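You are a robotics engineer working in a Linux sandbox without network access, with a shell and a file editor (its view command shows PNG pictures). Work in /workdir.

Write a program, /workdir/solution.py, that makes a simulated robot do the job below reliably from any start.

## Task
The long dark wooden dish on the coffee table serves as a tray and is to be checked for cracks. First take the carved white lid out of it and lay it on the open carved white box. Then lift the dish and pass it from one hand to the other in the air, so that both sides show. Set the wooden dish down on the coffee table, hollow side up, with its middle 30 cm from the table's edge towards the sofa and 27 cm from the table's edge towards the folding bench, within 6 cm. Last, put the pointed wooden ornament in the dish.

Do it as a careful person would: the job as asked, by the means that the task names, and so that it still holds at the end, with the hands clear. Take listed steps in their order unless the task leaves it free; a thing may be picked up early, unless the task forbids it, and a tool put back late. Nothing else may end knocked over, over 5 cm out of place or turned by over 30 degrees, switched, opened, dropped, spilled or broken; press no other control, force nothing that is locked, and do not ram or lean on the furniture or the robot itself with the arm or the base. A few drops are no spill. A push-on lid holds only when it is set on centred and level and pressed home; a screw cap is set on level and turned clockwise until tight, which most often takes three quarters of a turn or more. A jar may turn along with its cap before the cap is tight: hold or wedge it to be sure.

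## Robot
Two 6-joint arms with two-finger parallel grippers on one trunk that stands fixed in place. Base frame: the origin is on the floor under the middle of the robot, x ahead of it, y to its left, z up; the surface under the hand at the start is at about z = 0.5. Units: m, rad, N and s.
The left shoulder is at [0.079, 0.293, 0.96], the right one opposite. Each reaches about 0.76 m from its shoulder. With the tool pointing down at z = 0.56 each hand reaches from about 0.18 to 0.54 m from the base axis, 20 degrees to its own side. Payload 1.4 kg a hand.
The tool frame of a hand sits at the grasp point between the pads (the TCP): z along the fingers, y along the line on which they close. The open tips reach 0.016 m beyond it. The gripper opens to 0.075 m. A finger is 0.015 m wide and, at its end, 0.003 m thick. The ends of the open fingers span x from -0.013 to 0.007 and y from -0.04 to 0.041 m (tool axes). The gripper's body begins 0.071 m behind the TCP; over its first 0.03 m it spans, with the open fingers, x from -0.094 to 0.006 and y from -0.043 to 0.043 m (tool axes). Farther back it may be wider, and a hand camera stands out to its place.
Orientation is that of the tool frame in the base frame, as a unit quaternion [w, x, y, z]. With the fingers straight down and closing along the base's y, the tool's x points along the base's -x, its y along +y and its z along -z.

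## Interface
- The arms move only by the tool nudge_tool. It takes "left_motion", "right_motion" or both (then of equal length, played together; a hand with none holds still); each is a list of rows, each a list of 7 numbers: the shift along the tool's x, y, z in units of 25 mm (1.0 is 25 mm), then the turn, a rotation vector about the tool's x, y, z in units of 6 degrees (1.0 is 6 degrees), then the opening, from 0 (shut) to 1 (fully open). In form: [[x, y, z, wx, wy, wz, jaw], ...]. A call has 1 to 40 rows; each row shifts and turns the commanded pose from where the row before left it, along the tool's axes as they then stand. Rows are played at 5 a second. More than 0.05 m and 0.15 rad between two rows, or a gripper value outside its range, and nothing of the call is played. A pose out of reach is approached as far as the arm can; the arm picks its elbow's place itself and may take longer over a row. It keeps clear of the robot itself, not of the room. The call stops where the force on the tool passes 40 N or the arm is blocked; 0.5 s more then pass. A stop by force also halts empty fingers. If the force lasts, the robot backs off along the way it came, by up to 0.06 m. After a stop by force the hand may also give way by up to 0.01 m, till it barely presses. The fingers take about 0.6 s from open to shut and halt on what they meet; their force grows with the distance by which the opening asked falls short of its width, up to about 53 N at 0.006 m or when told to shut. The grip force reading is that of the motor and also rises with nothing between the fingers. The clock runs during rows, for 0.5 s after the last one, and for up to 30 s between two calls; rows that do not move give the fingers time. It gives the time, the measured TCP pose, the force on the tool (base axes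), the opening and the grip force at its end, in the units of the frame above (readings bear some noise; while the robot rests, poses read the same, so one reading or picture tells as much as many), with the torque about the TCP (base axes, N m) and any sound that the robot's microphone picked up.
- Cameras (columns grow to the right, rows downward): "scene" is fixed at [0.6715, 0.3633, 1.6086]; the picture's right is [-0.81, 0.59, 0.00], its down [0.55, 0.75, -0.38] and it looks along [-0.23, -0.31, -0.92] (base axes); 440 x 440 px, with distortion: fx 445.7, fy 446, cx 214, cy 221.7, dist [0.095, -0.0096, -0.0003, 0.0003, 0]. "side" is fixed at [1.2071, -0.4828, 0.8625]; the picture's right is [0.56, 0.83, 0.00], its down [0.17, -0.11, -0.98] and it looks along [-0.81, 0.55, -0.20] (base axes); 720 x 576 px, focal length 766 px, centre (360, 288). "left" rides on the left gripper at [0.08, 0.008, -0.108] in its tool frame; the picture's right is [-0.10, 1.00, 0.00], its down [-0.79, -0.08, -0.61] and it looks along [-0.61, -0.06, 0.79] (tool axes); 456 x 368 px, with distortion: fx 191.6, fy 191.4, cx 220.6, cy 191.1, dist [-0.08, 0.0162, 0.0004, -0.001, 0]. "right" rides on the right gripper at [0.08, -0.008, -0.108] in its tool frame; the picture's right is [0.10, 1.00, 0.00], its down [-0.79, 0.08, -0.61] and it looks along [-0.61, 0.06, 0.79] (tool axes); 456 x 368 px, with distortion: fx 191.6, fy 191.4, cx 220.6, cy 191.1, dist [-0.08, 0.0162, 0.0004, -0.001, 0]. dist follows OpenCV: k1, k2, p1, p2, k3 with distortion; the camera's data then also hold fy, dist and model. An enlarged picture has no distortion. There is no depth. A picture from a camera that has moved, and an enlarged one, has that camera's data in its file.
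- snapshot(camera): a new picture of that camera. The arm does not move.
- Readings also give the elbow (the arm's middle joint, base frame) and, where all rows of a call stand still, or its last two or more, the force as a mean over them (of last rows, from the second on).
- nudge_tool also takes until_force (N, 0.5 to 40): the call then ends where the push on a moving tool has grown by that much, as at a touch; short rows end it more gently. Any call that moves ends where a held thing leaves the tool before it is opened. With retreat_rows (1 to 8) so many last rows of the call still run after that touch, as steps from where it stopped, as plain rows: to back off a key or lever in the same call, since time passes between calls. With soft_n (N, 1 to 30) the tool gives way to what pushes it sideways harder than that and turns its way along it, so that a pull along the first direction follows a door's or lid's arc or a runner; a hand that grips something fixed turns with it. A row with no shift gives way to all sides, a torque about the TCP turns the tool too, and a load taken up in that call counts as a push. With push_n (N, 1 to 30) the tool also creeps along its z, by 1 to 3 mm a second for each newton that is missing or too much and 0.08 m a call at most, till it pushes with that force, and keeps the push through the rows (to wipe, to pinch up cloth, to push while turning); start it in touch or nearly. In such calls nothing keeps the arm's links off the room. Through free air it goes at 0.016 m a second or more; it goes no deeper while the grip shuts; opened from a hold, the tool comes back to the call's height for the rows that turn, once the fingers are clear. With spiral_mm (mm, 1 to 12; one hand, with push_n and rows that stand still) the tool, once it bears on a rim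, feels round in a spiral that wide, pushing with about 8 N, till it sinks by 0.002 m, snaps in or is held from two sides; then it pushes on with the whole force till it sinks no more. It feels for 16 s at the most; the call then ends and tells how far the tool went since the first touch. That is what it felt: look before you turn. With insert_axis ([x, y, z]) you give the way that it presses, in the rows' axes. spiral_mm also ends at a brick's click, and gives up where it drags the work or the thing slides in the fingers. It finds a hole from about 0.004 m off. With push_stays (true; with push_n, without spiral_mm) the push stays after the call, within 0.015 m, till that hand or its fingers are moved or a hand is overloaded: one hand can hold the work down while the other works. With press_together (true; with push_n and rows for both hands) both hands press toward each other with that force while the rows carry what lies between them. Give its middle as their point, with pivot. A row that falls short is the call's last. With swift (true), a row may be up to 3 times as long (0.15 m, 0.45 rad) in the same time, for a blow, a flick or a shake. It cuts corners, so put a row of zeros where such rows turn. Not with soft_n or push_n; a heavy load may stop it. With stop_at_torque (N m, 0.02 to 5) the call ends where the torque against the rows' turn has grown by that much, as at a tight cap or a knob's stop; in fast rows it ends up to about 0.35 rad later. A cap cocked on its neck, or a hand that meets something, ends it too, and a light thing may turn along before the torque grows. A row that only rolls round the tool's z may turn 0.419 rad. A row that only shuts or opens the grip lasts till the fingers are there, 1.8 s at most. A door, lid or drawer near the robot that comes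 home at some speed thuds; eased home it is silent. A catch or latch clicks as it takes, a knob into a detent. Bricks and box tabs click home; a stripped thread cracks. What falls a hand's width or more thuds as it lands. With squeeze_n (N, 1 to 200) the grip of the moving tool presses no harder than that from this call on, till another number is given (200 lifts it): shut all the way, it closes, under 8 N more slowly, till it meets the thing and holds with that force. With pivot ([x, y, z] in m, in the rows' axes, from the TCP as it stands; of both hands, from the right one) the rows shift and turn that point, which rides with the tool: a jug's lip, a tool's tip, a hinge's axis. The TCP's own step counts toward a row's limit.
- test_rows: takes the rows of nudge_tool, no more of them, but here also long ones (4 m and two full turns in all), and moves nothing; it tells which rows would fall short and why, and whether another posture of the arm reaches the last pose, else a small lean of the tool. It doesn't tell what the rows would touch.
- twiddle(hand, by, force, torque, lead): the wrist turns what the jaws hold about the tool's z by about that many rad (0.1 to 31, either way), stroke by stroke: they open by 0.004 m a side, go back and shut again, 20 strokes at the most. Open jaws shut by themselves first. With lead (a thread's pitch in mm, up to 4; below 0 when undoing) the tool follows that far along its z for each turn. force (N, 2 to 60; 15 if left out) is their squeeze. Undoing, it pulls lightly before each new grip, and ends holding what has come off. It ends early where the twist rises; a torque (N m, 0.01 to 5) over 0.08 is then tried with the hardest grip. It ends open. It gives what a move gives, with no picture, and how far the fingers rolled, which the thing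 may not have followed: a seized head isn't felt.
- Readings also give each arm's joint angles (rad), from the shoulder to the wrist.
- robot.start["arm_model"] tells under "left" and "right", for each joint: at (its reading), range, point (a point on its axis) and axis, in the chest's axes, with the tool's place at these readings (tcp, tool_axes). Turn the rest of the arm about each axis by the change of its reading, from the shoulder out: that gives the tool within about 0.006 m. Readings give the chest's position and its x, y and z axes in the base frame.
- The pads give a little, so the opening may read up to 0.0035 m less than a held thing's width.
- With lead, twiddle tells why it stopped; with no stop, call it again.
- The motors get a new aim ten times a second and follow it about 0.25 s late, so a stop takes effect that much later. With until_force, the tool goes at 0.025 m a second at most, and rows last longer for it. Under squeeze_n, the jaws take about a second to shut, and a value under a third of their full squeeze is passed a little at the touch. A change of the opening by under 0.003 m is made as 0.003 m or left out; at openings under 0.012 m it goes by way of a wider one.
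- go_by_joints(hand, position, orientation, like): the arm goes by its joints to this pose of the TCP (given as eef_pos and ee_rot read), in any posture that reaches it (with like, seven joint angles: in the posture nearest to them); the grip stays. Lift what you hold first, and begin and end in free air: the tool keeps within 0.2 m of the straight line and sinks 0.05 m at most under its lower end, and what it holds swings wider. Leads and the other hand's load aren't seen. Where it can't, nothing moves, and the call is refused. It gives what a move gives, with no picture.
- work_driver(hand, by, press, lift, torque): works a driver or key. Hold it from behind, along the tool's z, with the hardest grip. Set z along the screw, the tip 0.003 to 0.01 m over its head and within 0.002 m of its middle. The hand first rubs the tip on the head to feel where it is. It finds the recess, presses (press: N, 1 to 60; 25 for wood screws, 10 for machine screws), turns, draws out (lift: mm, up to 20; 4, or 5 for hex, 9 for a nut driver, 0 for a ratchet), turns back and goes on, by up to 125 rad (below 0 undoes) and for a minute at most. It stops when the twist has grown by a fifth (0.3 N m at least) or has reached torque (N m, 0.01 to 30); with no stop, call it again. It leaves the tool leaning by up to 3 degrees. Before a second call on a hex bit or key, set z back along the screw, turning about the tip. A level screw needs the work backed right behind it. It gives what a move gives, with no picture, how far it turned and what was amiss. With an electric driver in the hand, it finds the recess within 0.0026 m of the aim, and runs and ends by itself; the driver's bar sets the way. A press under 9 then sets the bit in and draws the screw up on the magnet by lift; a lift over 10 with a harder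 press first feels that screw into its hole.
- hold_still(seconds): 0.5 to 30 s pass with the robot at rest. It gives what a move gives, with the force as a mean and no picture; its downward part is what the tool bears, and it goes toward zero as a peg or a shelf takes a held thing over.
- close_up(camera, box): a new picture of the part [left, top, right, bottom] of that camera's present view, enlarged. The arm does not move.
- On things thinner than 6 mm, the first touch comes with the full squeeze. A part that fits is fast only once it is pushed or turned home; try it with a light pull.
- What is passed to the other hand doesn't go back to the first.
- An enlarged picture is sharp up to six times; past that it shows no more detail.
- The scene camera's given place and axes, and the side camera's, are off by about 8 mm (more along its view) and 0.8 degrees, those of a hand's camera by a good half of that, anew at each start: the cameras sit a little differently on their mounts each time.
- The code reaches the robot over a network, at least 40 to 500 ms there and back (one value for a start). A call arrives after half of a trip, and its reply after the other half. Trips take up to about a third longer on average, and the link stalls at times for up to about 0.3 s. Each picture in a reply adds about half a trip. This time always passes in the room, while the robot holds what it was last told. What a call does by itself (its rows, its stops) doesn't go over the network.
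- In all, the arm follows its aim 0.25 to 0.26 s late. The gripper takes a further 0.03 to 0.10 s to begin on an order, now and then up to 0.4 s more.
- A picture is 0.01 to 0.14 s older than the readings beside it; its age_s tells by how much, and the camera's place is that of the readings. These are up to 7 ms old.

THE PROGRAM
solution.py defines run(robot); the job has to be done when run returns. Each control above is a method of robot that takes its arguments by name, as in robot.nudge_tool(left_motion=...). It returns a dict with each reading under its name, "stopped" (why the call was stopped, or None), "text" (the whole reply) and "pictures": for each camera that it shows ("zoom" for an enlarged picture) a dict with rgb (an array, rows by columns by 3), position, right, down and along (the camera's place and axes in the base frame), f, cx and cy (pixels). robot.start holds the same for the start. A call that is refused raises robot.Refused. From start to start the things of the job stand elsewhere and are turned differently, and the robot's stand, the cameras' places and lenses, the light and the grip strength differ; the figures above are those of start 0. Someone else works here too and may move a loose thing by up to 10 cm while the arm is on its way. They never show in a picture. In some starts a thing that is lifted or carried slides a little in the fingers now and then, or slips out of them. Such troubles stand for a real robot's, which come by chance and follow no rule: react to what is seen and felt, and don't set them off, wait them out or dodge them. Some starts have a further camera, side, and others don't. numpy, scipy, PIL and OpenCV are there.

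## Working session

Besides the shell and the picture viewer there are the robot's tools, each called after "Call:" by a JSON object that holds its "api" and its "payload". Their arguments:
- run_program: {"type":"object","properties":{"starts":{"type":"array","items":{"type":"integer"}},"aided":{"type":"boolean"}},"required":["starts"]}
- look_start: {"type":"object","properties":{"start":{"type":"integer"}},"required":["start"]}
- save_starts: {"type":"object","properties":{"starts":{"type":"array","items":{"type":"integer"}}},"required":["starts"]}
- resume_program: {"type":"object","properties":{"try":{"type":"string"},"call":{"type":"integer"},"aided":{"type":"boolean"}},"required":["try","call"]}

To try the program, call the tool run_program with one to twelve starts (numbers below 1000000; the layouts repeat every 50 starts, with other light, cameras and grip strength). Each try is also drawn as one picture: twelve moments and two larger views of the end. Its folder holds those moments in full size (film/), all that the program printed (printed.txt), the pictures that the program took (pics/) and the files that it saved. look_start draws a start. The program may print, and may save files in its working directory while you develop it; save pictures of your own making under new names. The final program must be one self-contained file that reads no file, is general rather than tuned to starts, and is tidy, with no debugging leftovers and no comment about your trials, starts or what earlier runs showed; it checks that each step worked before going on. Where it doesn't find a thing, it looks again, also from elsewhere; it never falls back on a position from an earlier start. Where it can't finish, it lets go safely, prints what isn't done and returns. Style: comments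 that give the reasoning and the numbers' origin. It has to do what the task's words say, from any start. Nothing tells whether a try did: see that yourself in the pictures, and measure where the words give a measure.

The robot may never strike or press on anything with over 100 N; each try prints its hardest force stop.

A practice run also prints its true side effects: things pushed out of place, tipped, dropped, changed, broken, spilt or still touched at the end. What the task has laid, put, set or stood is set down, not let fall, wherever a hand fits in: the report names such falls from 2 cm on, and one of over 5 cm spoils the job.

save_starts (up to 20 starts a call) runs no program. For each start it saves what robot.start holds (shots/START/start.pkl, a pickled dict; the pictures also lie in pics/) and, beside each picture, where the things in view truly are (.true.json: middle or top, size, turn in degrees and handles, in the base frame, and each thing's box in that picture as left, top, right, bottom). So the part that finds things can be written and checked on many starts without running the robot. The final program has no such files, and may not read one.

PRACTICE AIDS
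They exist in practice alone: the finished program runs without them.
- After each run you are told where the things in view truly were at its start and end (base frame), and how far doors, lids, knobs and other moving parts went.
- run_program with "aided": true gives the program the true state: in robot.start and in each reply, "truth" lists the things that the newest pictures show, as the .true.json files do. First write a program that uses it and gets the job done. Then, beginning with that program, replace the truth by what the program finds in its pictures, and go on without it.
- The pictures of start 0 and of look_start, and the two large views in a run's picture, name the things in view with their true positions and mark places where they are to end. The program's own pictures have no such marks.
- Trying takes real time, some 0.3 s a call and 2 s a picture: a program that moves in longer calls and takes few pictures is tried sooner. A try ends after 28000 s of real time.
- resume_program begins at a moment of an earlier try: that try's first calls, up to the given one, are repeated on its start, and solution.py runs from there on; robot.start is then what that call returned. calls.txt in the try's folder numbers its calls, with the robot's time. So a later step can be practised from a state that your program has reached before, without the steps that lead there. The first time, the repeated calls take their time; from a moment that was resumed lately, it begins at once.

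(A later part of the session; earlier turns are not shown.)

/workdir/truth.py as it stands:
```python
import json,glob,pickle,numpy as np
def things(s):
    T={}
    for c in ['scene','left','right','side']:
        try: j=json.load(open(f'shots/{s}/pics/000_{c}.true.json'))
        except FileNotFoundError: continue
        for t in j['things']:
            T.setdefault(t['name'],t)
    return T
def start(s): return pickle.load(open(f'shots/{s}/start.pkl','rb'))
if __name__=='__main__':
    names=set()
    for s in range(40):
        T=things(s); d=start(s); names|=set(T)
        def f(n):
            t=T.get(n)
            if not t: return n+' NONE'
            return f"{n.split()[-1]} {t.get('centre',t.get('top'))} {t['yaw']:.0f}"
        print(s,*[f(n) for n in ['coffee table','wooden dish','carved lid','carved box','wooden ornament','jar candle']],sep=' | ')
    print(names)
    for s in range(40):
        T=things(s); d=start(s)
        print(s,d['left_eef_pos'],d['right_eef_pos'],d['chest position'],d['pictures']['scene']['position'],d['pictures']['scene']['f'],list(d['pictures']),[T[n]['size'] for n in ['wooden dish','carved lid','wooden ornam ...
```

View /workdir/v/scene0.png

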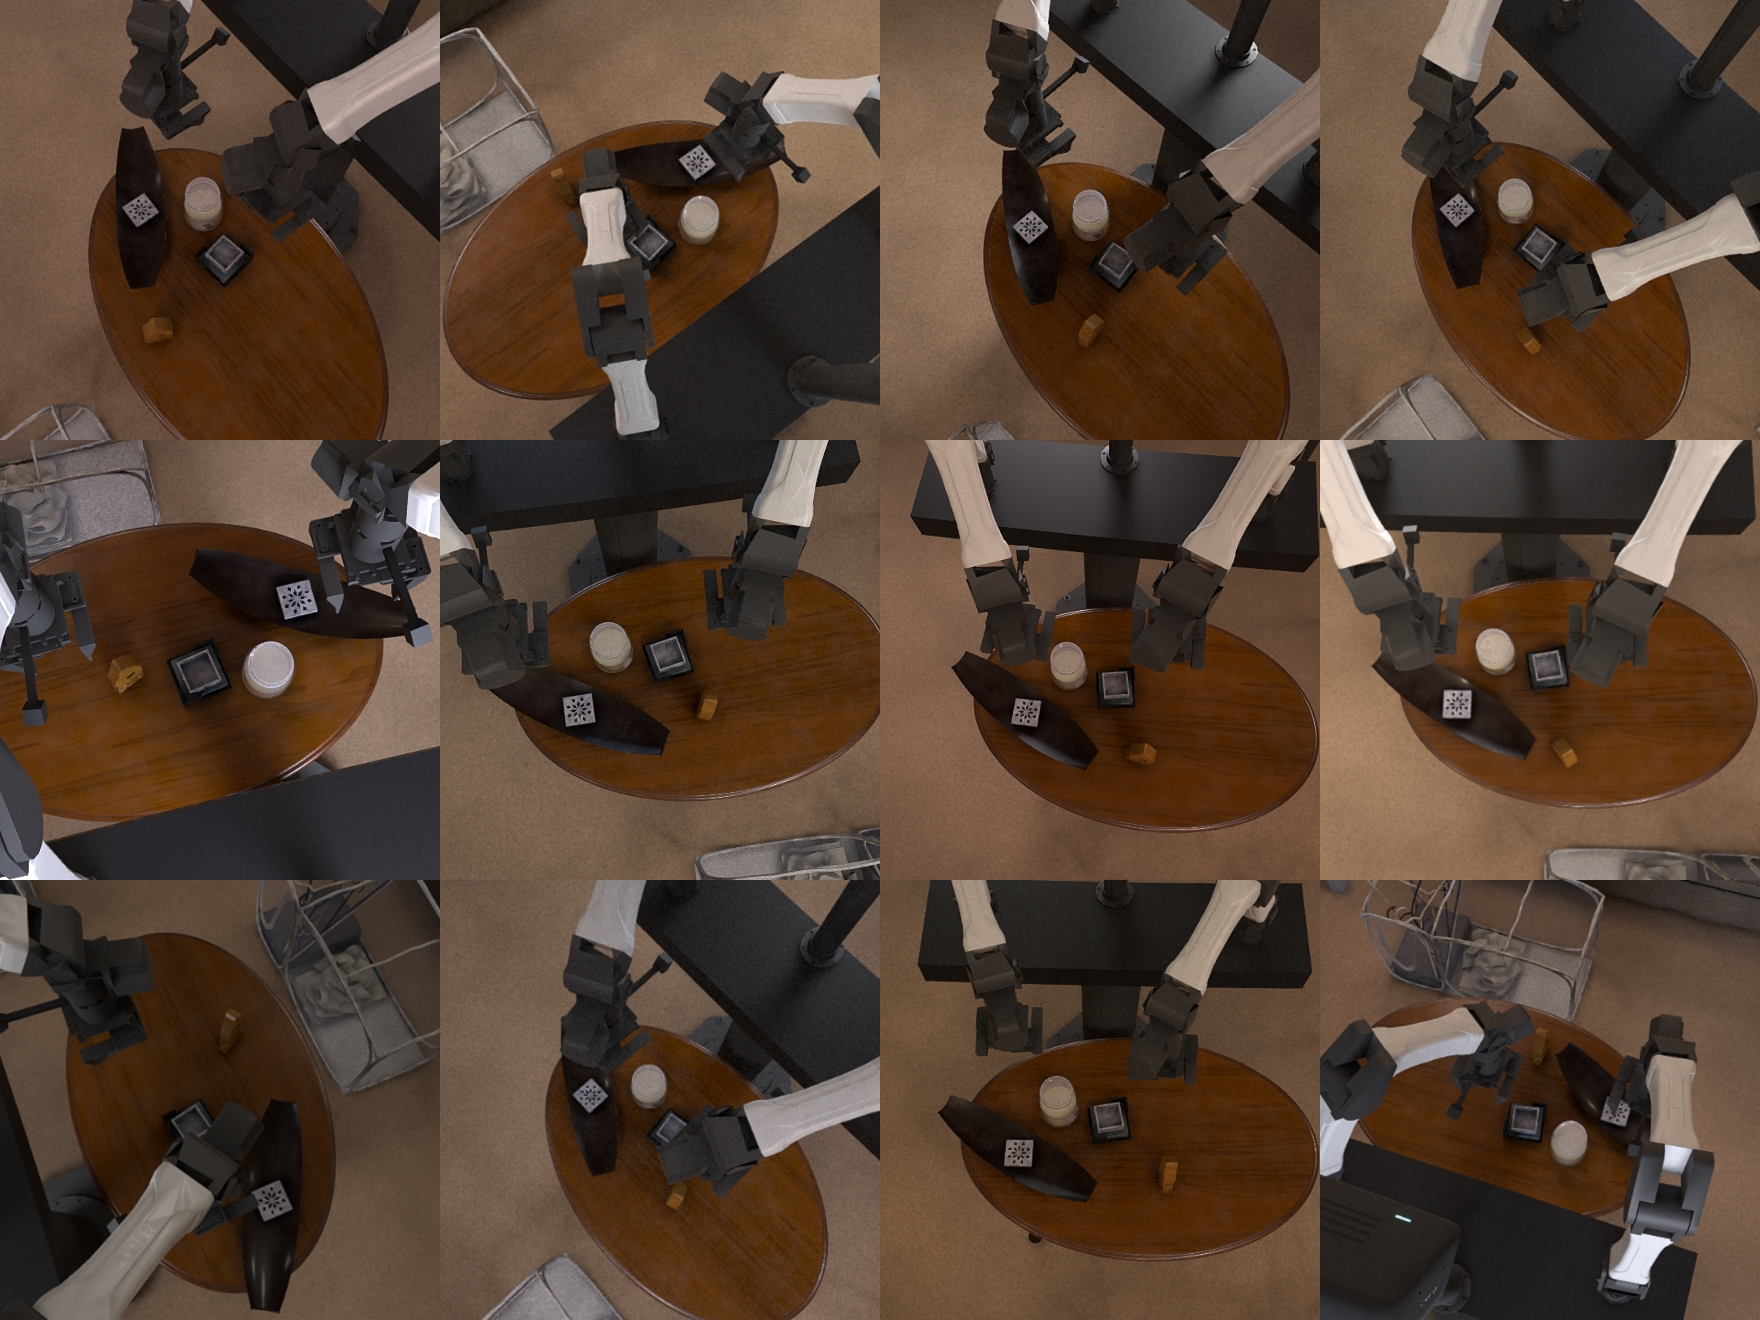

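```bash
cd /workdir; python3 -c "
import truth
for s in range(0,40,3):
    d=truth.start(s); p=d['pictures']['side']; print(s,p['position'],p['along'],p['f'], d['pictures']['left']['f'], d['pictures']['left']['cx'],d['pictures']['left']['rgb'].shape)
"
```

```text
0 [ 1.2071 -0.4828  0.8625] [-0.8113  0.5489 -0.2011] 765.8 191.6 220.6 (368, 456, 3)
3 [ 1.3471 -0.0212  0.8762] [-0.9782 -0.0725 -0.1945] 600.7 191.6 220.6 (368, 456, 3)
6 [1.2604 0.2935 1.0627] [-0.8638 -0.301  -0.4039] 595.1 191.6 220.6 (368, 456, 3)
9 [ 1.0945 -0.4957  1.1025] [-0.692   0.4966 -0.5239] 671.6 191.6 220.6 (368, 456, 3)
12 [1.3477 0.0717 0.8527] [-0.9727 -0.1565 -0.1714] 583.2 191.6 220.6 (368, 456, 3)
15 [1.6511 0.3331 0.9785] [-0.941  -0.2535 -0.2241] 791.3 191.6 220.6 (368, 456, 3)
18 [ 0.8664 -0.7727  1.0586] [-0.4506  0.736  -0.5052] 658.2 191.6 220.6 (368, 456, 3)
21 [0.9426 0.8191 0.8795] [-0.5931 -0.7722 -0.2277] 666.0 191.6 220.6 (368, 456, 3)
24 [1.4491 0.7669 1.0229] [-0.7911 -0.5534 -0.2606] 791.3 191.6 220.6 (368, 456, 3)
27 [0.1917 1.0154 0.8813] [ 0.2051 -0.9308 -0.3024] 635.0 191.6 220.6 (368, 456, 3)
30 [ 1.4458 -0.8037  1.174 ] [-0.7768  0.4964 -0.3875] 791.3 191.6 220.6 (368, 456, 3)
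33 [1.1955 0.5912 0.975 ] [-0.7672 -0.5606 -0.3117] 602.1 191.6 220.6 (368, 456, 3)
36 [1.0442 0.5697 1.0572] [-0.6691 -0.6297 -0.3948] 636.8 191.6 220.6 (368, 456, 3)
39 [ 1.3294 -0.0194  0.9505] [-0.9608 -0.0264 -0.276 ] 621.2 191.6 220.6 (368, 456, 3)
```

View /workdir/shots/6/pics/000_side.png

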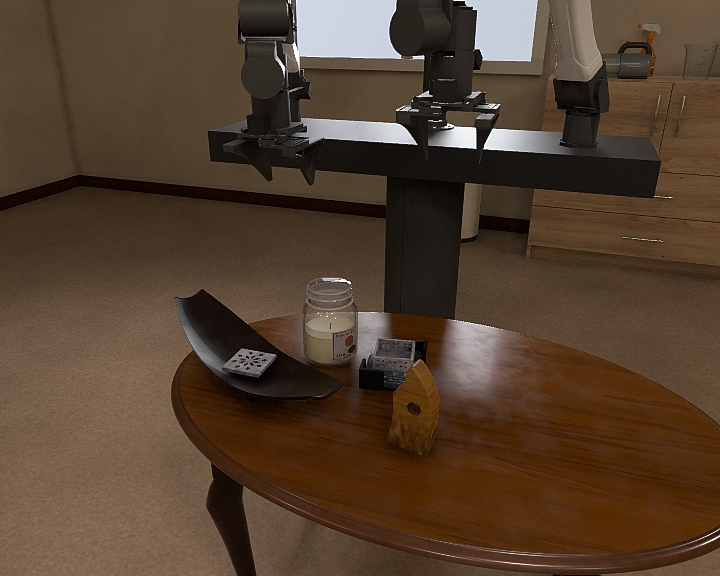

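```bash
cd /workdir
cat > solution.py <<'EOF'
import numpy as np, pickle, json
from scipy.spatial.transform import Rotation as Rot
def Rq(q): return Rot.from_quat([q[1],q[2],q[3],q[0]]).as_matrix()
def qR(R):
    x,y,z,w=Rot.from_matrix(R).as_quat(); return [w,x,y,z]
def rows(p0,R0,p1,R1,jaw,step=0.02,ang=0.1):
    rv=Rot.from_matrix(R0.T@R1).as_rotvec()
    n=int(max(1,np.ceil(np.linalg.norm(p1-p0)/step),np.ceil(np.linalg.norm(rv)/ang)))
    out=[];R=R0
    for i in range(n):
        d=R.T@(p1-p0)/n
        out.append([*(d/0.025),*(rv/n/np.radians(6)),jaw]); R=R@Rot.from_rotvec(rv/n).as_matrix()
    return [[float(x) for x in r] for r in out]
DOWN=np.diag([-1.,1,-1])
def run(robot):
    s=robot.start
    T={t['name']:t for t in s['truth']}
    print(s['truth'])
    def show(r):
        print(r['text']); print({k:list(v) for k,v in r.get('pictures',{}).items()}.keys()); print(list(r))
    pl=np.array(s['left_eef_pos']);Rl=Rq(s['left_ee_rot'])
    pr=np.array(s['right_eef_pos']);Rr=Rq(s['right_ee_rot'])
    gl=np.array([0.25,0.55,0.9]); gr=np.array([0.25,-0.5,0.9])
    r=robot.nudge_tool(left_motion=rows(pl,Rl,gl,DOWN,1)); show(r)
    r=robot.nudge_tool(right_motion=rows(pr,Rr,gr,DOWN,1)); show(r)
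    r=robot.nudge_tool(right_motion=[[0,0,0,0,0,0,1]]); print(r['right_eef_pos'],r['time'])
    r=robot.nudge_tool(right_motion=[[0,0,0,0,0,0,1]]); print(r['right_eef_pos'],r['time'])
    r=robot.snapshot(camera='scene'); show(r)
    def proj(p,X):
        d=np.array(X)-p['position']; z=d@p['along']
        return np.array([p['cx']+p['f']*d@p['right']/z,p['cy']+p['f']*d@p['down']/z]),p['f']/z
    for cam in ['scene','side']:
        for n,h in [('wooden dish',0.25),('carved lid',0.08),('carved box',0.09),('wooden ornament',0.1)]:
            c,k=proj(s['pictures'][cam],T[n]['centre'])
            H,W=s['pictures'][cam]['rgb'].shape[:2]
            b=[int(max(0,c[0]-k*h)),int(max(0,c[1]-k*h)),int(min(W,c[0]+k*h)),int(min(H,c[1]+k*h))]
            r=robot.close_up(camera=cam,box=b); z=r['pictures']['zoom']
            print(cam,n,b,{k:(v if k!='rgb' else v.shape) for k,v in z.items()},r['time'])
    t=robot.test_rows(right_motion=[[0,0,8,0,0,0,1],[-30,0,0,0,0,0,1]]); print(t)
    lid=np.array(T['carved lid']['centre'])
    r=robot.go_by_joints(hand='right',position=list(lid+[0,0,0.2]),orientation=qR(DOWN)); show(r)
    r=robot.snapshot(camera='right')
    for dz in [0.08,0.06]:
        r=robot.nudge_tool(right_motion=[[0,0,dz/4/0.025,0,0,0,1]]*4); print(r['right_eef_pos'],r['right_ee_rot'],r['right_wrist_force'])
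    r=robot.close_up(camera='right',box=[120,80,320,280]); z=r['pictures']['zoom']
    print({k:(v if k!='rgb' else v.shape) for k,v in z.items()},r['time'])
EOF
```

```text
(no output)
```

Call:
{"api": "run_program", "payload": {"starts": [0], "aided": true}}

```text
start 0: the program crashed; ended at 11 s after 6 calls; force stops 0; side effects: none; picture: runs/003_start0/film.png
truly, at the start (base frame, m): carved lid middle [0.545, -0.125, 0.535], turned -90.0 degrees; carved box middle [0.445, 0.101, 0.541], turned -79.0 degrees; wooden dish middle [0.545, -0.125, 0.546], turned -120.0 degrees; coffee table top [0.47, 0.38, 0.5], turned -90.0 degrees; wooden ornament middle [0.682, 0.157, 0.571], turned 158.0 degrees; glass lid middle [0.414, -0.03, 0.628], turned -90.0 degrees; jar candle middle [0.414, -0.03, 0.562], turned 148.0 degrees; glass coaster middle [0.447, 0.101, 0.526], turned -80.0 degrees; glass coaster middle [0.447, 0.102, 0.521], turned -81.0 degrees; glass coaster middle [0.447, 0.101, 0.516], turned -80.0 degrees; glass coaster middle [0.447, 0.102, 0.511], turned -82.0 degrees; coaster stand middle [0.447, 0.102, 0.523], turned -81.0 degrees
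truly, at the end (base frame, m): carved lid middle [0.545, -0.125, 0.535], turned -90.0 degrees; carved box middle [0.445, 0.101, 0.541], turned -79.0 degrees; wooden dish middle [0.545, -0.125, 0.546], turned -120.0 degrees; coffee table top [0.47, 0.38, 0.5], turned -90.0 degrees; wooden ornament middle [0.682, 0.157, 0.571], turned 158.0 degrees
485]
right_elbow: [0.2119, -0.2201, 1.1759]
left joints allow a turn about the tool's z of: [1.222, -2.967]
chest position: [0.0001, 0.0, 0.9601]
chest axes: [[1.0, 0.0, 0.0], [0.0, 1.0, 0.0], [0.0, 0.0, 1.0]]
dict_keys([])
['stopped', 'text', 'time', 'left_eef_pos', 'left_ee_rot', 'left_wrist_force', 'left_wrist_torque', 'left_finger_gap', 'left_grip_force', 'left_joint angles', 'left_elbow', 'right_eef_pos', 'right_ee_rot', 'right_wrist_force', 'right_wrist_torque', 'right_finger_gap', 'right_grip_force', 'right_joint angles', 'right_elbow', "left joints allow a turn about the tool's z of", 'chest position', 'chest axes', 'truth', 'pictures']
time: 9.4
left_eef_pos: [0.2514, 0.5483, 0.9012]
left_ee_rot: [-0.002, -0.002, 1.0, 0.005]
left_wrist_force: [-0.9, -2.7, -1.0]
left_wrist_torque: [0.08, 0.03, 0.02]
left_finger_gap: 0.075
left_grip_force: 0.1
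left_joint angles: [-0.808, 0.304, 0.0, 1.791, 1.042, 1.581, -0.805]
left_elbow: [0.1279, 0.3709, 1.2119]
right_eef_pos: [0.2494, -0.4992, 0.8997]
right_ee_rot: [0.0, 0.001, 1.0, -0.004]
right_wrist_force: [0.1, 1.2, -0.4]
right_wrist_torque: [0.03, 0.03, 0.01]
right_finger_gap: 0.075
right_grip_force: 0.1
right_joint angles: [-0.703, 0.176, 0.0, 1.957, 1.004, 1.574, -0.703]
right_elbow: [0.1108, -0.343, 1.2202]
right joints allow a turn about the tool's z of: [2.967, -1.396]
chest position: [0.0001, 0.0, 0.9601]
chest axes: [[1.0, 0.0, 0.0], [0.0, 1.0, 0.0], [0.0, 0.0, 1.0]]
dict_keys([])
['stopped', 'text', 'time', 'left_eef_pos', 'left_ee_rot', 'left_wrist_force', 'left_wrist_torque', 'left_finger_gap', 'left_grip_force', 'left_joint angles', 'left_elbow', 'right_eef_pos', 'right_ee_rot', 'right_wrist_force', 'right_wrist_torque', 'right_finger_gap', 'right_grip_force', 'right_joint angles', 'right_elbow', "right joints allow a turn about the tool's z of", 'chest position', 'chest axes', 'truth', 'pictures']
[0.2493, -0.499, 0.8997] 10.2
[0.2493, -0.4991, 0.8997] 11.1
taken
dict_keys(['scene'])
['stopped', 'text', 'taken', 'truth', 'pictures']
Traceback (most recent call last):
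  File "solution.py", line 38, in run
    print(cam,n,b,{k:(v if k!='rgb' else v.shape) for k,v in z.items()},r['time'])
                                                                        ~^^^^^^^^
KeyError: 'time'
```

```bash
cd /workdir; sed -i "s/,r\['time'\])$/)/" solution.py; sed -i "s/print(r\['text'\]); print({k.*$/print(r['text'][:100])/; s/    print(s\['truth'\])//" solution.py; cat runs/003_start0/calls.txt | cut -c1-200; head -c 1500 runs/003_start0/printed.txt | tail -c 100; grep -v "^\[{" runs/003_start0/printed.txt | head -5 | cut -c1-300
```

```text
1 4.6 s nudge_tool
2 9.4 s nudge_tool
3 10.2 s nudge_tool
4 11.1 s nudge_tool
5 11.2 s snapshot
6 11.4 s close_up
', 'centre': [0.447, 0.102, 0.511], 'size': [0.088, 0.088, 0.005], 'yaw': -82.0, 'tilt': 0, 'foot_totime: 4.6
left_eef_pos: [0.2513, 0.5481, 0.9011]
left_ee_rot: [-0.002, -0.001, 1.0, 0.005]
left_wrist_force: [-3.7, -5.1, 0.0]
left_wrist_torque: [0.07, 0.03, 0.02]
```

Call:
{"api": "run_program", "payload": {"starts": [0], "aided": true}}

```text
start 0: the program crashed; ended at 13 s after 15 calls; force stops 0; side effects: none; picture: runs/004_start0/film.png
truly, at the start (base frame, m): carved lid middle [0.545, -0.125, 0.535], turned -90.0 degrees; carved box middle [0.445, 0.101, 0.541], turned -79.0 degrees; wooden dish middle [0.545, -0.125, 0.546], turned -120.0 degrees; coffee table top [0.47, 0.38, 0.5], turned -90.0 degrees; wooden ornament middle [0.682, 0.157, 0.571], turned 158.0 degrees; glass lid middle [0.414, -0.03, 0.628], turned -90.0 degrees; jar candle middle [0.414, -0.03, 0.562], turned 148.0 degrees; glass coaster middle [0.447, 0.101, 0.526], turned -80.0 degrees; glass coaster middle [0.447, 0.102, 0.521], turned -81.0 degrees; glass coaster middle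 [0.447, 0.101, 0.516], turned -80.0 degrees; glass coaster middle [0.447, 0.102, 0.511], turned -82.0 degrees; coaster stand middle [0.447, 0.102, 0.523], turned -81.0 degrees
truly, at the end (base frame, m): carved lid middle [0.545, -0.125, 0.535], turned -90.0 degrees; carved box middle [0.445, 0.101, 0.541], turned -79.0 degrees; wooden dish middle [0.545, -0.125, 0.546], turned -120.0 degrees; coffee table top [0.47, 0.38, 0.5], turned -90.0 degrees; wooden ornament middle [0.682, 0.157, 0.571], turned 158.0 degrees
8625]), 'right': array([0.5604, 0.8282, 0.    ]), 'down': array([ 0.1665, -0.1127, -0.9796]), 'along': array([-0.8113,  0.5489, -0.2011]), 'f': 2883.1, 'cx': 631.1, 'cy': -323.8, 'age_s': 0.079, 'rgb': (576, 720, 3)}
side carved box [334, 312, 471, 449] {'position': array([ 1.2071, -0.4828,  0.8625]), 'right': array([0.5604, 0.8282, 0.    ]), 'down': array([ 0.1665, -0.1127, -0.9796]), 'along': array([-0.8113,  0.5489, -0.2011]), 'f': 3219.8, 'cx': 181.3, 'cy': -100.9, 'age_s': 0.091, 'rgb': (576, 720, 3)}
side wooden ornament [484, 311, 667, 495] {'position': array([ 1.2071, -0.4828,  0.8625]), 'right': array([0.5604, 0.8282, 0.    ]), 'down': array([ 0.1665, -0.1127, -0.9796]), 'along': array([-0.8113,  0.5489, -0.2011]), 'f': 2397.3, 'cx': -314.6, 'cy': -72.0, 'age_s': 0.081, 'rgb': (576, 720, 3)}
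{'stopped': None, 'text': "right hand would fall short: row 2 (row 2: the arm can't take that pose from this posture; short by 0.486 m and 0.0 rad; no clear posture reaches the last pose from here)", 'right hand would fall short': "row 2 (row 2: the arm can't take that pose from this posture; short by 0.486 m and 0.0 rad; no clear posture reaches the last pose from here)", 'truth': [{'name': 'carved lid', 'centre': [0.545, -0.125, 0.535], 'size': [0.068, 0.068, 0.01], 'yaw': -90.0, 'tilt': 0, 'foot_top_z': [0.53, 0.54]}, {'name': 'carved box', 'centre': [0.445, 0.101, 0.541], 'size': [0.067, 0.067, 0.025], 'yaw': -79.0, 'tilt': 0, 'foot_top_z': [0.529, 0.554]}, {'name': 'wooden dish', 'centre': [0.545, -0.125, 0.546], 'size': [0.43, 0.124, 0.093], 'yaw': -120.0, 'tilt': 0, 'foot_top_z': [0.5, 0.593]}, {'name': 'coffee table', 'top': [0.47, 0.38, 0.5], 'size': [0.3, 0.3], 'yaw': -90.0}, {'name': 'wooden ornament', 'centre': [0.682, 0.157, 0.571], 'size': [0.072, 0.03, 0.142], 'yaw': 158.0, 'tilt': 0, 'foot_top_z': [0.5, 0.642]}], 'pictures': {}}
Traceback (most recent call last):
  File "solution.py", line 41, in run
    r=robot.go_by_joints(hand='right',position=list(lid+[0,0,0.2]),orientation=qR(DOWN)); show(r)
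Refused: it found no way there; nothing moved
```

```bash
cd /workdir; ls runs/004_start0/pics | head -40; cat > mont.py <<'EOF'
import sys
from PIL import Image
def mont(files,out,cols=3,w=None):
    ims=[Image.open(f).convert('RGB') if isinstance(f,str) else Image.fromarray(f) for f in files]
    if w: ims=[i.resize((w,int(i.height*w/i.width)),Image.LANCZOS) for i in ims]
    W=max(i.width for i in ims);H=max(i.height for i in ims)
    im=Image.new('RGB',(W*cols,H*((len(ims)+cols-1)//cols)))
    for k,i in enumerate(ims): im.paste(i,(W*(k%cols),H*(k//cols)))
    im.save(out)
if __name__=='__main__':
    mont(sys.argv[4:],sys.argv[1],int(sys.argv[2]),int(sys.argv[3]) or None)
EOF
python3 mont.py v/a.png 4 440 runs/004_start0/pics/*zoom*.png
```

```text
000_left.json
000_left.png
000_right.json
000_right.png
000_scene.json
000_scene.png
000_side.json
000_side.png
006_scene.json
006_scene.png
007_zoom.json
007_zoom.png
008_zoom.json
008_zoom.png
009_zoom.json
009_zoom.png
010_zoom.json
010_zoom.png
011_zoom.json
011_zoom.png
012_zoom.json
012_zoom.png
013_zoom.json
013_zoom.png
014_zoom.json
014_zoom.png
```

View /workdir/v/a.png

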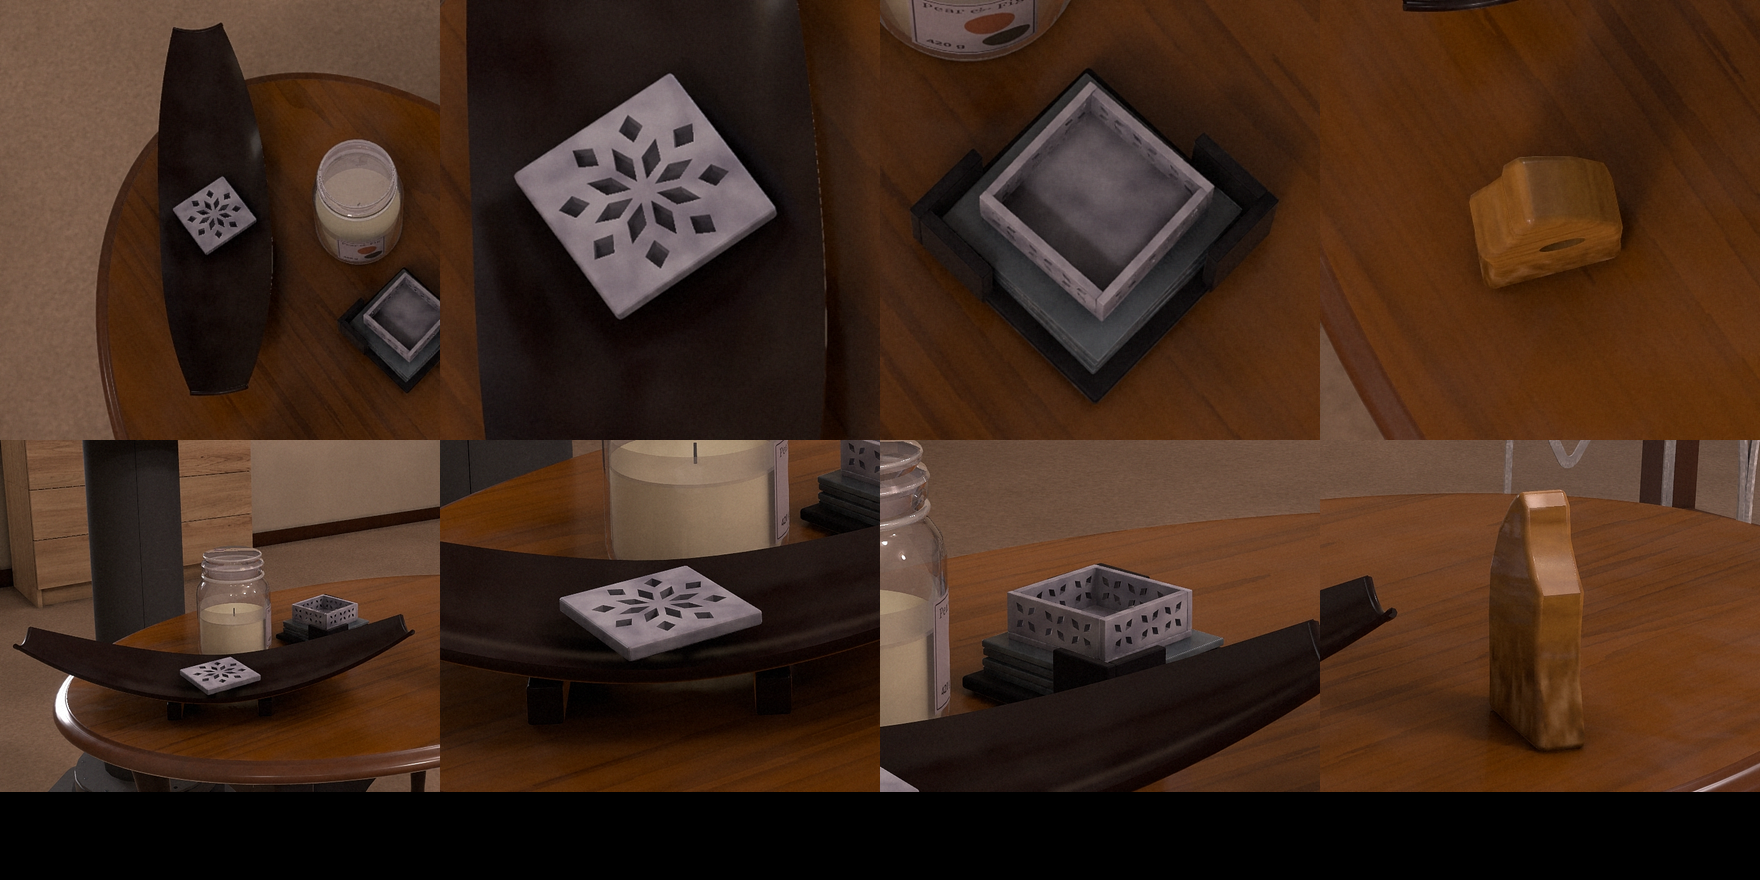

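```bash
cd /workdir; cat > kin.py <<'EOF'
import numpy as np
from scipy.spatial.transform import Rotation as Rot
def rot(axis,a):
    x,y,z=axis; K=np.array([[0,-z,y],[z,0,-x],[-y,x,0]])
    return np.eye(3)+np.sin(a)*K+(1-np.cos(a))*K@K
def rotvec(R):
    return Rot.from_matrix(R).as_rotvec()
J=[0,1,3,4,5,6]
class Kin:
    def __init__(s,m,chest):
        s.q0=np.array(m['at'])[J]; s.rng=np.array(m['range'])[J]
        s.pt=np.array(m['point'])[J]+chest
        ax=np.array(m['axis'])[J]; s.ax=ax/np.linalg.norm(ax,axis=1)[:,None]
        s.tcp=np.array(m['tcp'])+chest
        s.R0=Rot.from_matrix(np.array(m['tool_axes']).T).as_matrix()
    def fk(s,q):
        R=np.eye(3);t=np.zeros(3);P=[];A=[]
        for i in range(6):
            P.append(R@s.pt[i]+t);A.append(R@s.ax[i])
            r=rot(s.ax[i],q[i]-s.q0[i]); t=R@(s.pt[i]-r@s.pt[i])+t; R=R@r
        return R@s.tcp+t,R@s.R0,np.array(P),np.array(A)
    def ik(s,p,R,q=None,it=60):
        q=(s.q0 if q is None else q).copy()
        for _ in range(it):
            x,Rx,P,A=s.fk(q)
            e=np.r_[p-x,0.2*rotvec(R@Rx.T)]
            if np.linalg.norm(e)<1e-5: break
            Jm=np.vstack([np.cross(A,x-P).T,0.2*A.T])
            dq=Jm.T@np.linalg.solve(Jm@Jm.T+1e-4*np.eye(6),e)
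            dq*=min(1,0.4/np.abs(dq).max())
            q=np.clip(q+dq,s.rng[:,0],s.rng[:,1])
        return q,np.linalg.norm(e)
    def margin(s,q): return np.minimum(q-s.rng[:,0],s.rng[:,1]-q)
DOWN=np.diag([-1.,1,-1])
def load(s=0):
    import truth
    d=truth.start(s)
    return {h:Kin(d['arm_model'][h],np.array(d['chest position'])) for h in ['left','right']}
def Rz(d): return rot([0,0,1],np.radians(d))
def Ry(d): return rot([0,1,0],np.radians(d))
def Rx(d): return rot([1,0,0],np.radians(d))
if __name__=='__main__':
    np.set_printoptions(precision=3,suppress=True,linewidth=160)
    K=load(); k=K['right']
    print(k.fk(np.array([-0.703, 0.176, 1.957, 1.004, 1.574, -0.703]))[:2])
    print(K['left'].fk(np.array([-0.808, 0.304, 1.791, 1.042, 1.581, -0.805]))[:2])
    for q in [np.array([0,0,1.57,0,1.57,0])]:
        print(k.fk(q))
    # reach radius from shoulder axis vs z and outward tilt
    for tilt in [-20,0,10,20,30,45,60,90]:
        row=[]
        for z in [0.53,0.56,0.6,0.65,0.7,0.75,0.8,0.9]:
            ok=[];q=None
            for x in np.arange(0.2,0.9,0.01):
                qq,e=k.ik(np.array([x,-0.3,z]),Ry(-tilt)@DOWN,q)
                if e<1e-3: ok.append(x-0.06);q=qq
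            row.append(f'{min(ok):.2f}-{max(ok):.2f}' if ok else '   -     ')
        print(tilt,row)
EOF
python3 kin.py
```

```text
(array([ 0.25 , -0.499,  0.9  ]), array([[-1.   ,  0.   ,  0.001],
       [ 0.   ,  1.   , -0.005],
       [-0.001, -0.005, -1.   ]]))
(array([0.251, 0.548, 0.901]), array([[-1.   , -0.003, -0.004],
       [-0.003,  1.   ,  0.011],
       [ 0.004,  0.011, -1.   ]]))
(array([ 0.565, -0.3  ,  1.24 ]), array([[ 0.001, -0.001,  1.   ],
       [ 0.   ,  1.   ,  0.001],
       [-1.   ,  0.   ,  0.001]]), array([[ 0.06 , -0.3  ,  0.919],
       [ 0.08 , -0.3  ,  0.96 ],
       [ 0.08 , -0.3  ,  1.224],
       [ 0.325, -0.3  ,  1.284],
       [ 0.399, -0.3  ,  1.324],
       [ 0.434, -0.3  ,  1.284]]), array([[ 0.   ,  0.   ,  1.   ],
       [-0.   ,  1.   ,  0.   ],
       [-0.   ,  1.   ,  0.   ],
       [-0.   ,  1.   ,  0.   ],
       [ 0.001, -0.   , -1.   ],
       [ 1.   ,  0.001,  0.001]]))
-20 ['0.14-0.36', '0.14-0.37', '0.14-0.39', '0.14-0.40', '0.14-0.40', '0.14-0.40', '0.14-0.39', '0.14-0.33']
0 ['0.14-0.45', '0.14-0.46', '0.14-0.47', '0.14-0.48', '0.14-0.49', '0.14-0.49', '0.14-0.48', '0.14-0.45']
10 ['0.14-0.50', '0.14-0.51', '0.14-0.52', '0.14-0.53', '0.14-0.53', '0.14-0.53', '0.14-0.52', '0.14-0.50']
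20 ['0.14-0.54', '0.14-0.55', '0.14-0.56', '0.14-0.57', '0.15-0.57', '0.14-0.57', '0.14-0.57', '0.14-0.54']
30 ['0.19-0.57', '0.19-0.59', '0.19-0.60', '0.17-0.61', '0.19-0.61', '0.19-0.61', '0.15-0.61', '0.14-0.59']
45 ['0.30-0.62', '0.30-0.63', '0.30-0.65', '0.28-0.66', '0.25-0.67', '0.25-0.67', '0.24-0.67', '0.14-0.65']
60 ['0.41-0.64', '0.41-0.66', '0.41-0.68', '0.40-0.70', '0.37-0.71', '0.33-0.72', '0.30-0.72', '0.18-0.71']
90 ['   -     ', '0.57-0.59', '0.59-0.65', '0.60-0.70', '0.60-0.73', '0.59-0.75', '0.56-0.76', '0.47-0.77']
```

```bash
cd /workdir
cat > solution.py <<'EOF'
import numpy as np, pickle, json
from scipy.spatial.transform import Rotation as Rot
def Rq(q): return Rot.from_quat([q[1],q[2],q[3],q[0]]).as_matrix()
def rows(p0,R0,p1,R1,jaw,n):
    rv=Rot.from_matrix(R0.T@R1).as_rotvec()
    out=[];R=R0
    for i in range(n):
        d=R.T@(p1-p0)/n
        out.append([*(d/0.025),*(rv/n/np.radians(6)),jaw]); R=R@Rot.from_rotvec(rv/n).as_matrix()
    return [[float(x) for x in r] for r in out]
DOWN=np.diag([-1.,1,-1])
def Rz(d): return Rot.from_euler('z',d,degrees=True).as_matrix()
def run(robot):
    s=robot.start
    T={t['name']:t for t in s['truth']}
    pl=np.array(s['left_eef_pos']);Rl=Rq(s['left_ee_rot'])
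    pr=np.array(s['right_eef_pos']);Rr=Rq(s['right_ee_rot'])
    gl=np.array([0.22,0.58,0.95]); gr=np.array([0.22,-0.58,0.95])
    r=robot.nudge_tool(left_motion=rows(pl,Rl,gl,Rz(45)@DOWN,1,16),right_motion=rows(pr,Rr,gr,Rz(-45)@DOWN,1,16))
    P={'scene':robot.snapshot(camera='scene')['pictures']['scene']}
    def proj(p,X):
        d=np.array(X)-p['position']; z=d@p['along']
        return np.array([p['cx']+p['f']*d@p['right']/z,p['cy']+p['f']*d@p['down']/z]),p['f']/z
    for cam,n,h in [('scene','wooden dish',0.26),('scene','wooden ornament',0.13),('scene','carved box',0.2),('side','wooden dish',0.21),('side','wooden ornament',0.085)]:
            c,k=proj(s['pictures'][cam],T[n]['centre'])
            H,W=s['pictures'][cam]['rgb'].shape[:2]
            b=[int(max(0,c[0]-k*h)),int(max(0,c[1]-k*h)),int(min(W,c[0]+k*h)),int(min(H,c[1]+k*h))]
            r=robot.close_up(camera=cam,box=b); P[cam+' '+n]=r['pictures']['zoom']
    pickle.dump((P,T),open('data.pkl','wb'))
EOF
```

```text
(no output)
```

Call:
{"api": "run_program", "payload": {"starts": [1,3,4,8], "aided": true}}

```text
start 1: the program ran to its end; ended at 5 s after 7 calls; force stops 0; side effects: none; picture: runs/005_start1/film.png
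truly, at the start (base frame, m): carved lid middle [0.495, -0.175, 0.535], turned -90.0 degrees; carved box middle [0.395, 0.051, 0.541], turned -79.0 degrees; wooden dish middle [0.495, -0.175, 0.546], turned -120.0 degrees; coffee table top [0.42, 0.33, 0.5], turned -90.0 degrees; wooden ornament middle [0.637, 0.141, 0.571], turned -11.0 degrees; glass lid middle [0.364, -0.08, 0.628], turned -90.0 degrees; jar candle middle [0.364, -0.08, 0.562], turned 148.0 degrees; glass coaster middle [0.397, 0.051, 0.526], turned -80.0 degrees; glass coaster middle [0.397, 0.052, 0.521], turned -81.0 degrees; glass coaster middle [0.397, 0.051, 0.516], turned -80.0 degrees; glass coaster middle [0.397, 0.052, 0.511], turned -82.0 degrees; coaster stand middle [0.397, 0.052, 0.523], turned -81.0 degrees
truly, at the end (base frame, m): carved lid middle [0.495, -0.175, 0.535], turned -90.0 degrees; carved box middle [0.395, 0.051, 0.541], turned -79.0 degrees; wooden dish middle [0.495, -0.175, 0.546], turned -120.0 degrees; coffee table top [0.42, 0.33, 0.5], turned -90.0 degrees; wooden ornament middle [0.637, 0.141, 0.571], turned -11.0 degrees

start 3: the program ran to its end; ended at 4 s after 7 calls; force stops 0; side effects: none; picture: runs/005_start3/film.png
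truly, at the start (base frame, m): carved lid middle [0.495, -0.225, 0.535], turned -90.0 degrees; carved box middle [0.395, 0.001, 0.541], turned -79.0 degrees; wooden dish middle [0.495, -0.225, 0.546], turned -120.0 degrees; coffee table top [0.42, 0.28, 0.5], turned -90.0 degrees; wooden ornament middle [0.577, 0.166, 0.571], turned -93.0 degrees; glass lid middle [0.364, -0.13, 0.628], turned -90.0 degrees; glass coaster middle [0.397, 0.001, 0.526], turned -80.0 degrees; glass coaster middle [0.397, 0.002, 0.521], turned -81.0 degrees; jar candle middle [0.364, -0.13, 0.562], turned 148.0 degrees; glass coaster middle [0.397, 0.001, 0.516], turned -80.0 degrees; glass coaster middle [0.397, 0.002, 0.511], turned -82.0 degrees; coaster stand middle [0.397, 0.002, 0.523], turned -81.0 degrees
truly, at the end (base frame, m): carved lid middle [0.495, -0.225, 0.535], turned -90.0 degrees; carved box middle [0.395, 0.001, 0.541], turned -79.0 degrees; wooden dish middle [0.495, -0.225, 0.546], turned -120.0 degrees; coffee table top [0.42, 0.28, 0.5], turned -90.0 degrees; wooden ornament middle [0.577, 0.166, 0.571], turned -93.0 degrees

start 4: the program ran to its end; ended at 6 s after 7 calls; force stops 0; side effects: none; picture: runs/005_start4/film.png
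truly, at the start (base frame, m): carved lid middle [0.495, -0.125, 0.535], turned -90.0 degrees; carved box middle [0.395, 0.101, 0.541], turned -79.0 degrees; wooden dish middle [0.495, -0.125, 0.546], turned -120.0 degrees; coffee table top [0.42, 0.38, 0.5], turned -90.0 degrees; wooden ornament middle [0.422, 0.245, 0.571], turned -64.0 degrees; glass lid middle [0.364, -0.03, 0.628], turned -90.0 degrees; jar candle middle [0.364, -0.03, 0.562], turned 148.0 degrees; glass coaster middle [0.397, 0.101, 0.526], turned -80.0 degrees; glass coaster middle [0.397, 0.102, 0.521], turned -81.0 degrees; glass coaster middle [0.397, 0.101, 0.516], turned -80.0 degrees; glass coaster middle [0.397, 0.102, 0.511], turned -82.0 degrees; coaster stand middle [0.397, 0.102, 0.523], turned -81.0 degrees
truly, at the end (base frame, m): carved lid middle [0.495, -0.125, 0.535], turned -90.0 degrees; carved box middle [0.395, 0.101, 0.541], turned -79.0 degrees; wooden dish middle [0.495, -0.125, 0.546], turned -120.0 degrees; coffee table top [0.42, 0.38, 0.5], turned -90.0 degrees; wooden ornament middle [0.422, 0.245, 0.571], turned -64.0 degrees

start 8: the program ran to its end; ended at 4 s after 7 calls; force stops 0; side effects: none; picture: runs/005_start8/film.png
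truly, at the start (base frame, m): carved lid middle [0.545, -0.125, 0.535], turned -90.0 degrees; carved box middle [0.445, 0.101, 0.541], turned -79.0 degrees; wooden dish middle [0.545, -0.125, 0.546], turned -120.0 degrees; coffee table top [0.47, 0.38, 0.5], turned -90.0 degrees; wooden ornament middle [0.615, 0.276, 0.571], turned 36.0 degrees; glass lid middle [0.414, -0.03, 0.628], turned -90.0 degrees; jar candle middle [0.414, -0.03, 0.562], turned 148.0 degrees; glass coaster middle [0.447, 0.101, 0.526], turned -80.0 degrees; glass coaster middle [0.447, 0.102, 0.521], turned -81.0 degrees; glass coaster middle [0.447, 0.101, 0.516], turned -80.0 degrees; glass coaster middle [0.447, 0.102, 0.511], turned -82.0 degrees; coaster stand middle [0.447, 0.102, 0.523], turned -81.0 degrees
truly, at the end (base frame, m): carved lid middle [0.545, -0.125, 0.535], turned -90.0 degrees; carved box middle [0.445, 0.101, 0.541], turned -79.0 degrees; wooden dish middle [0.545, -0.125, 0.546], turned -120.0 degrees; coffee table top [0.47, 0.38, 0.5], turned -90.0 degrees; wooden ornament middle [0.615, 0.276, 0.571], turned 36.0 degrees
```

```bash
cd /workdir; ls runs runs/*start1
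```

```text
runs:
003_start0
004_start0
005_start1
005_start3
005_start4
005_start8

runs/005_start1:
calls.txt
data.pkl
film
film.png
pics
printed.txt
solution.py
```

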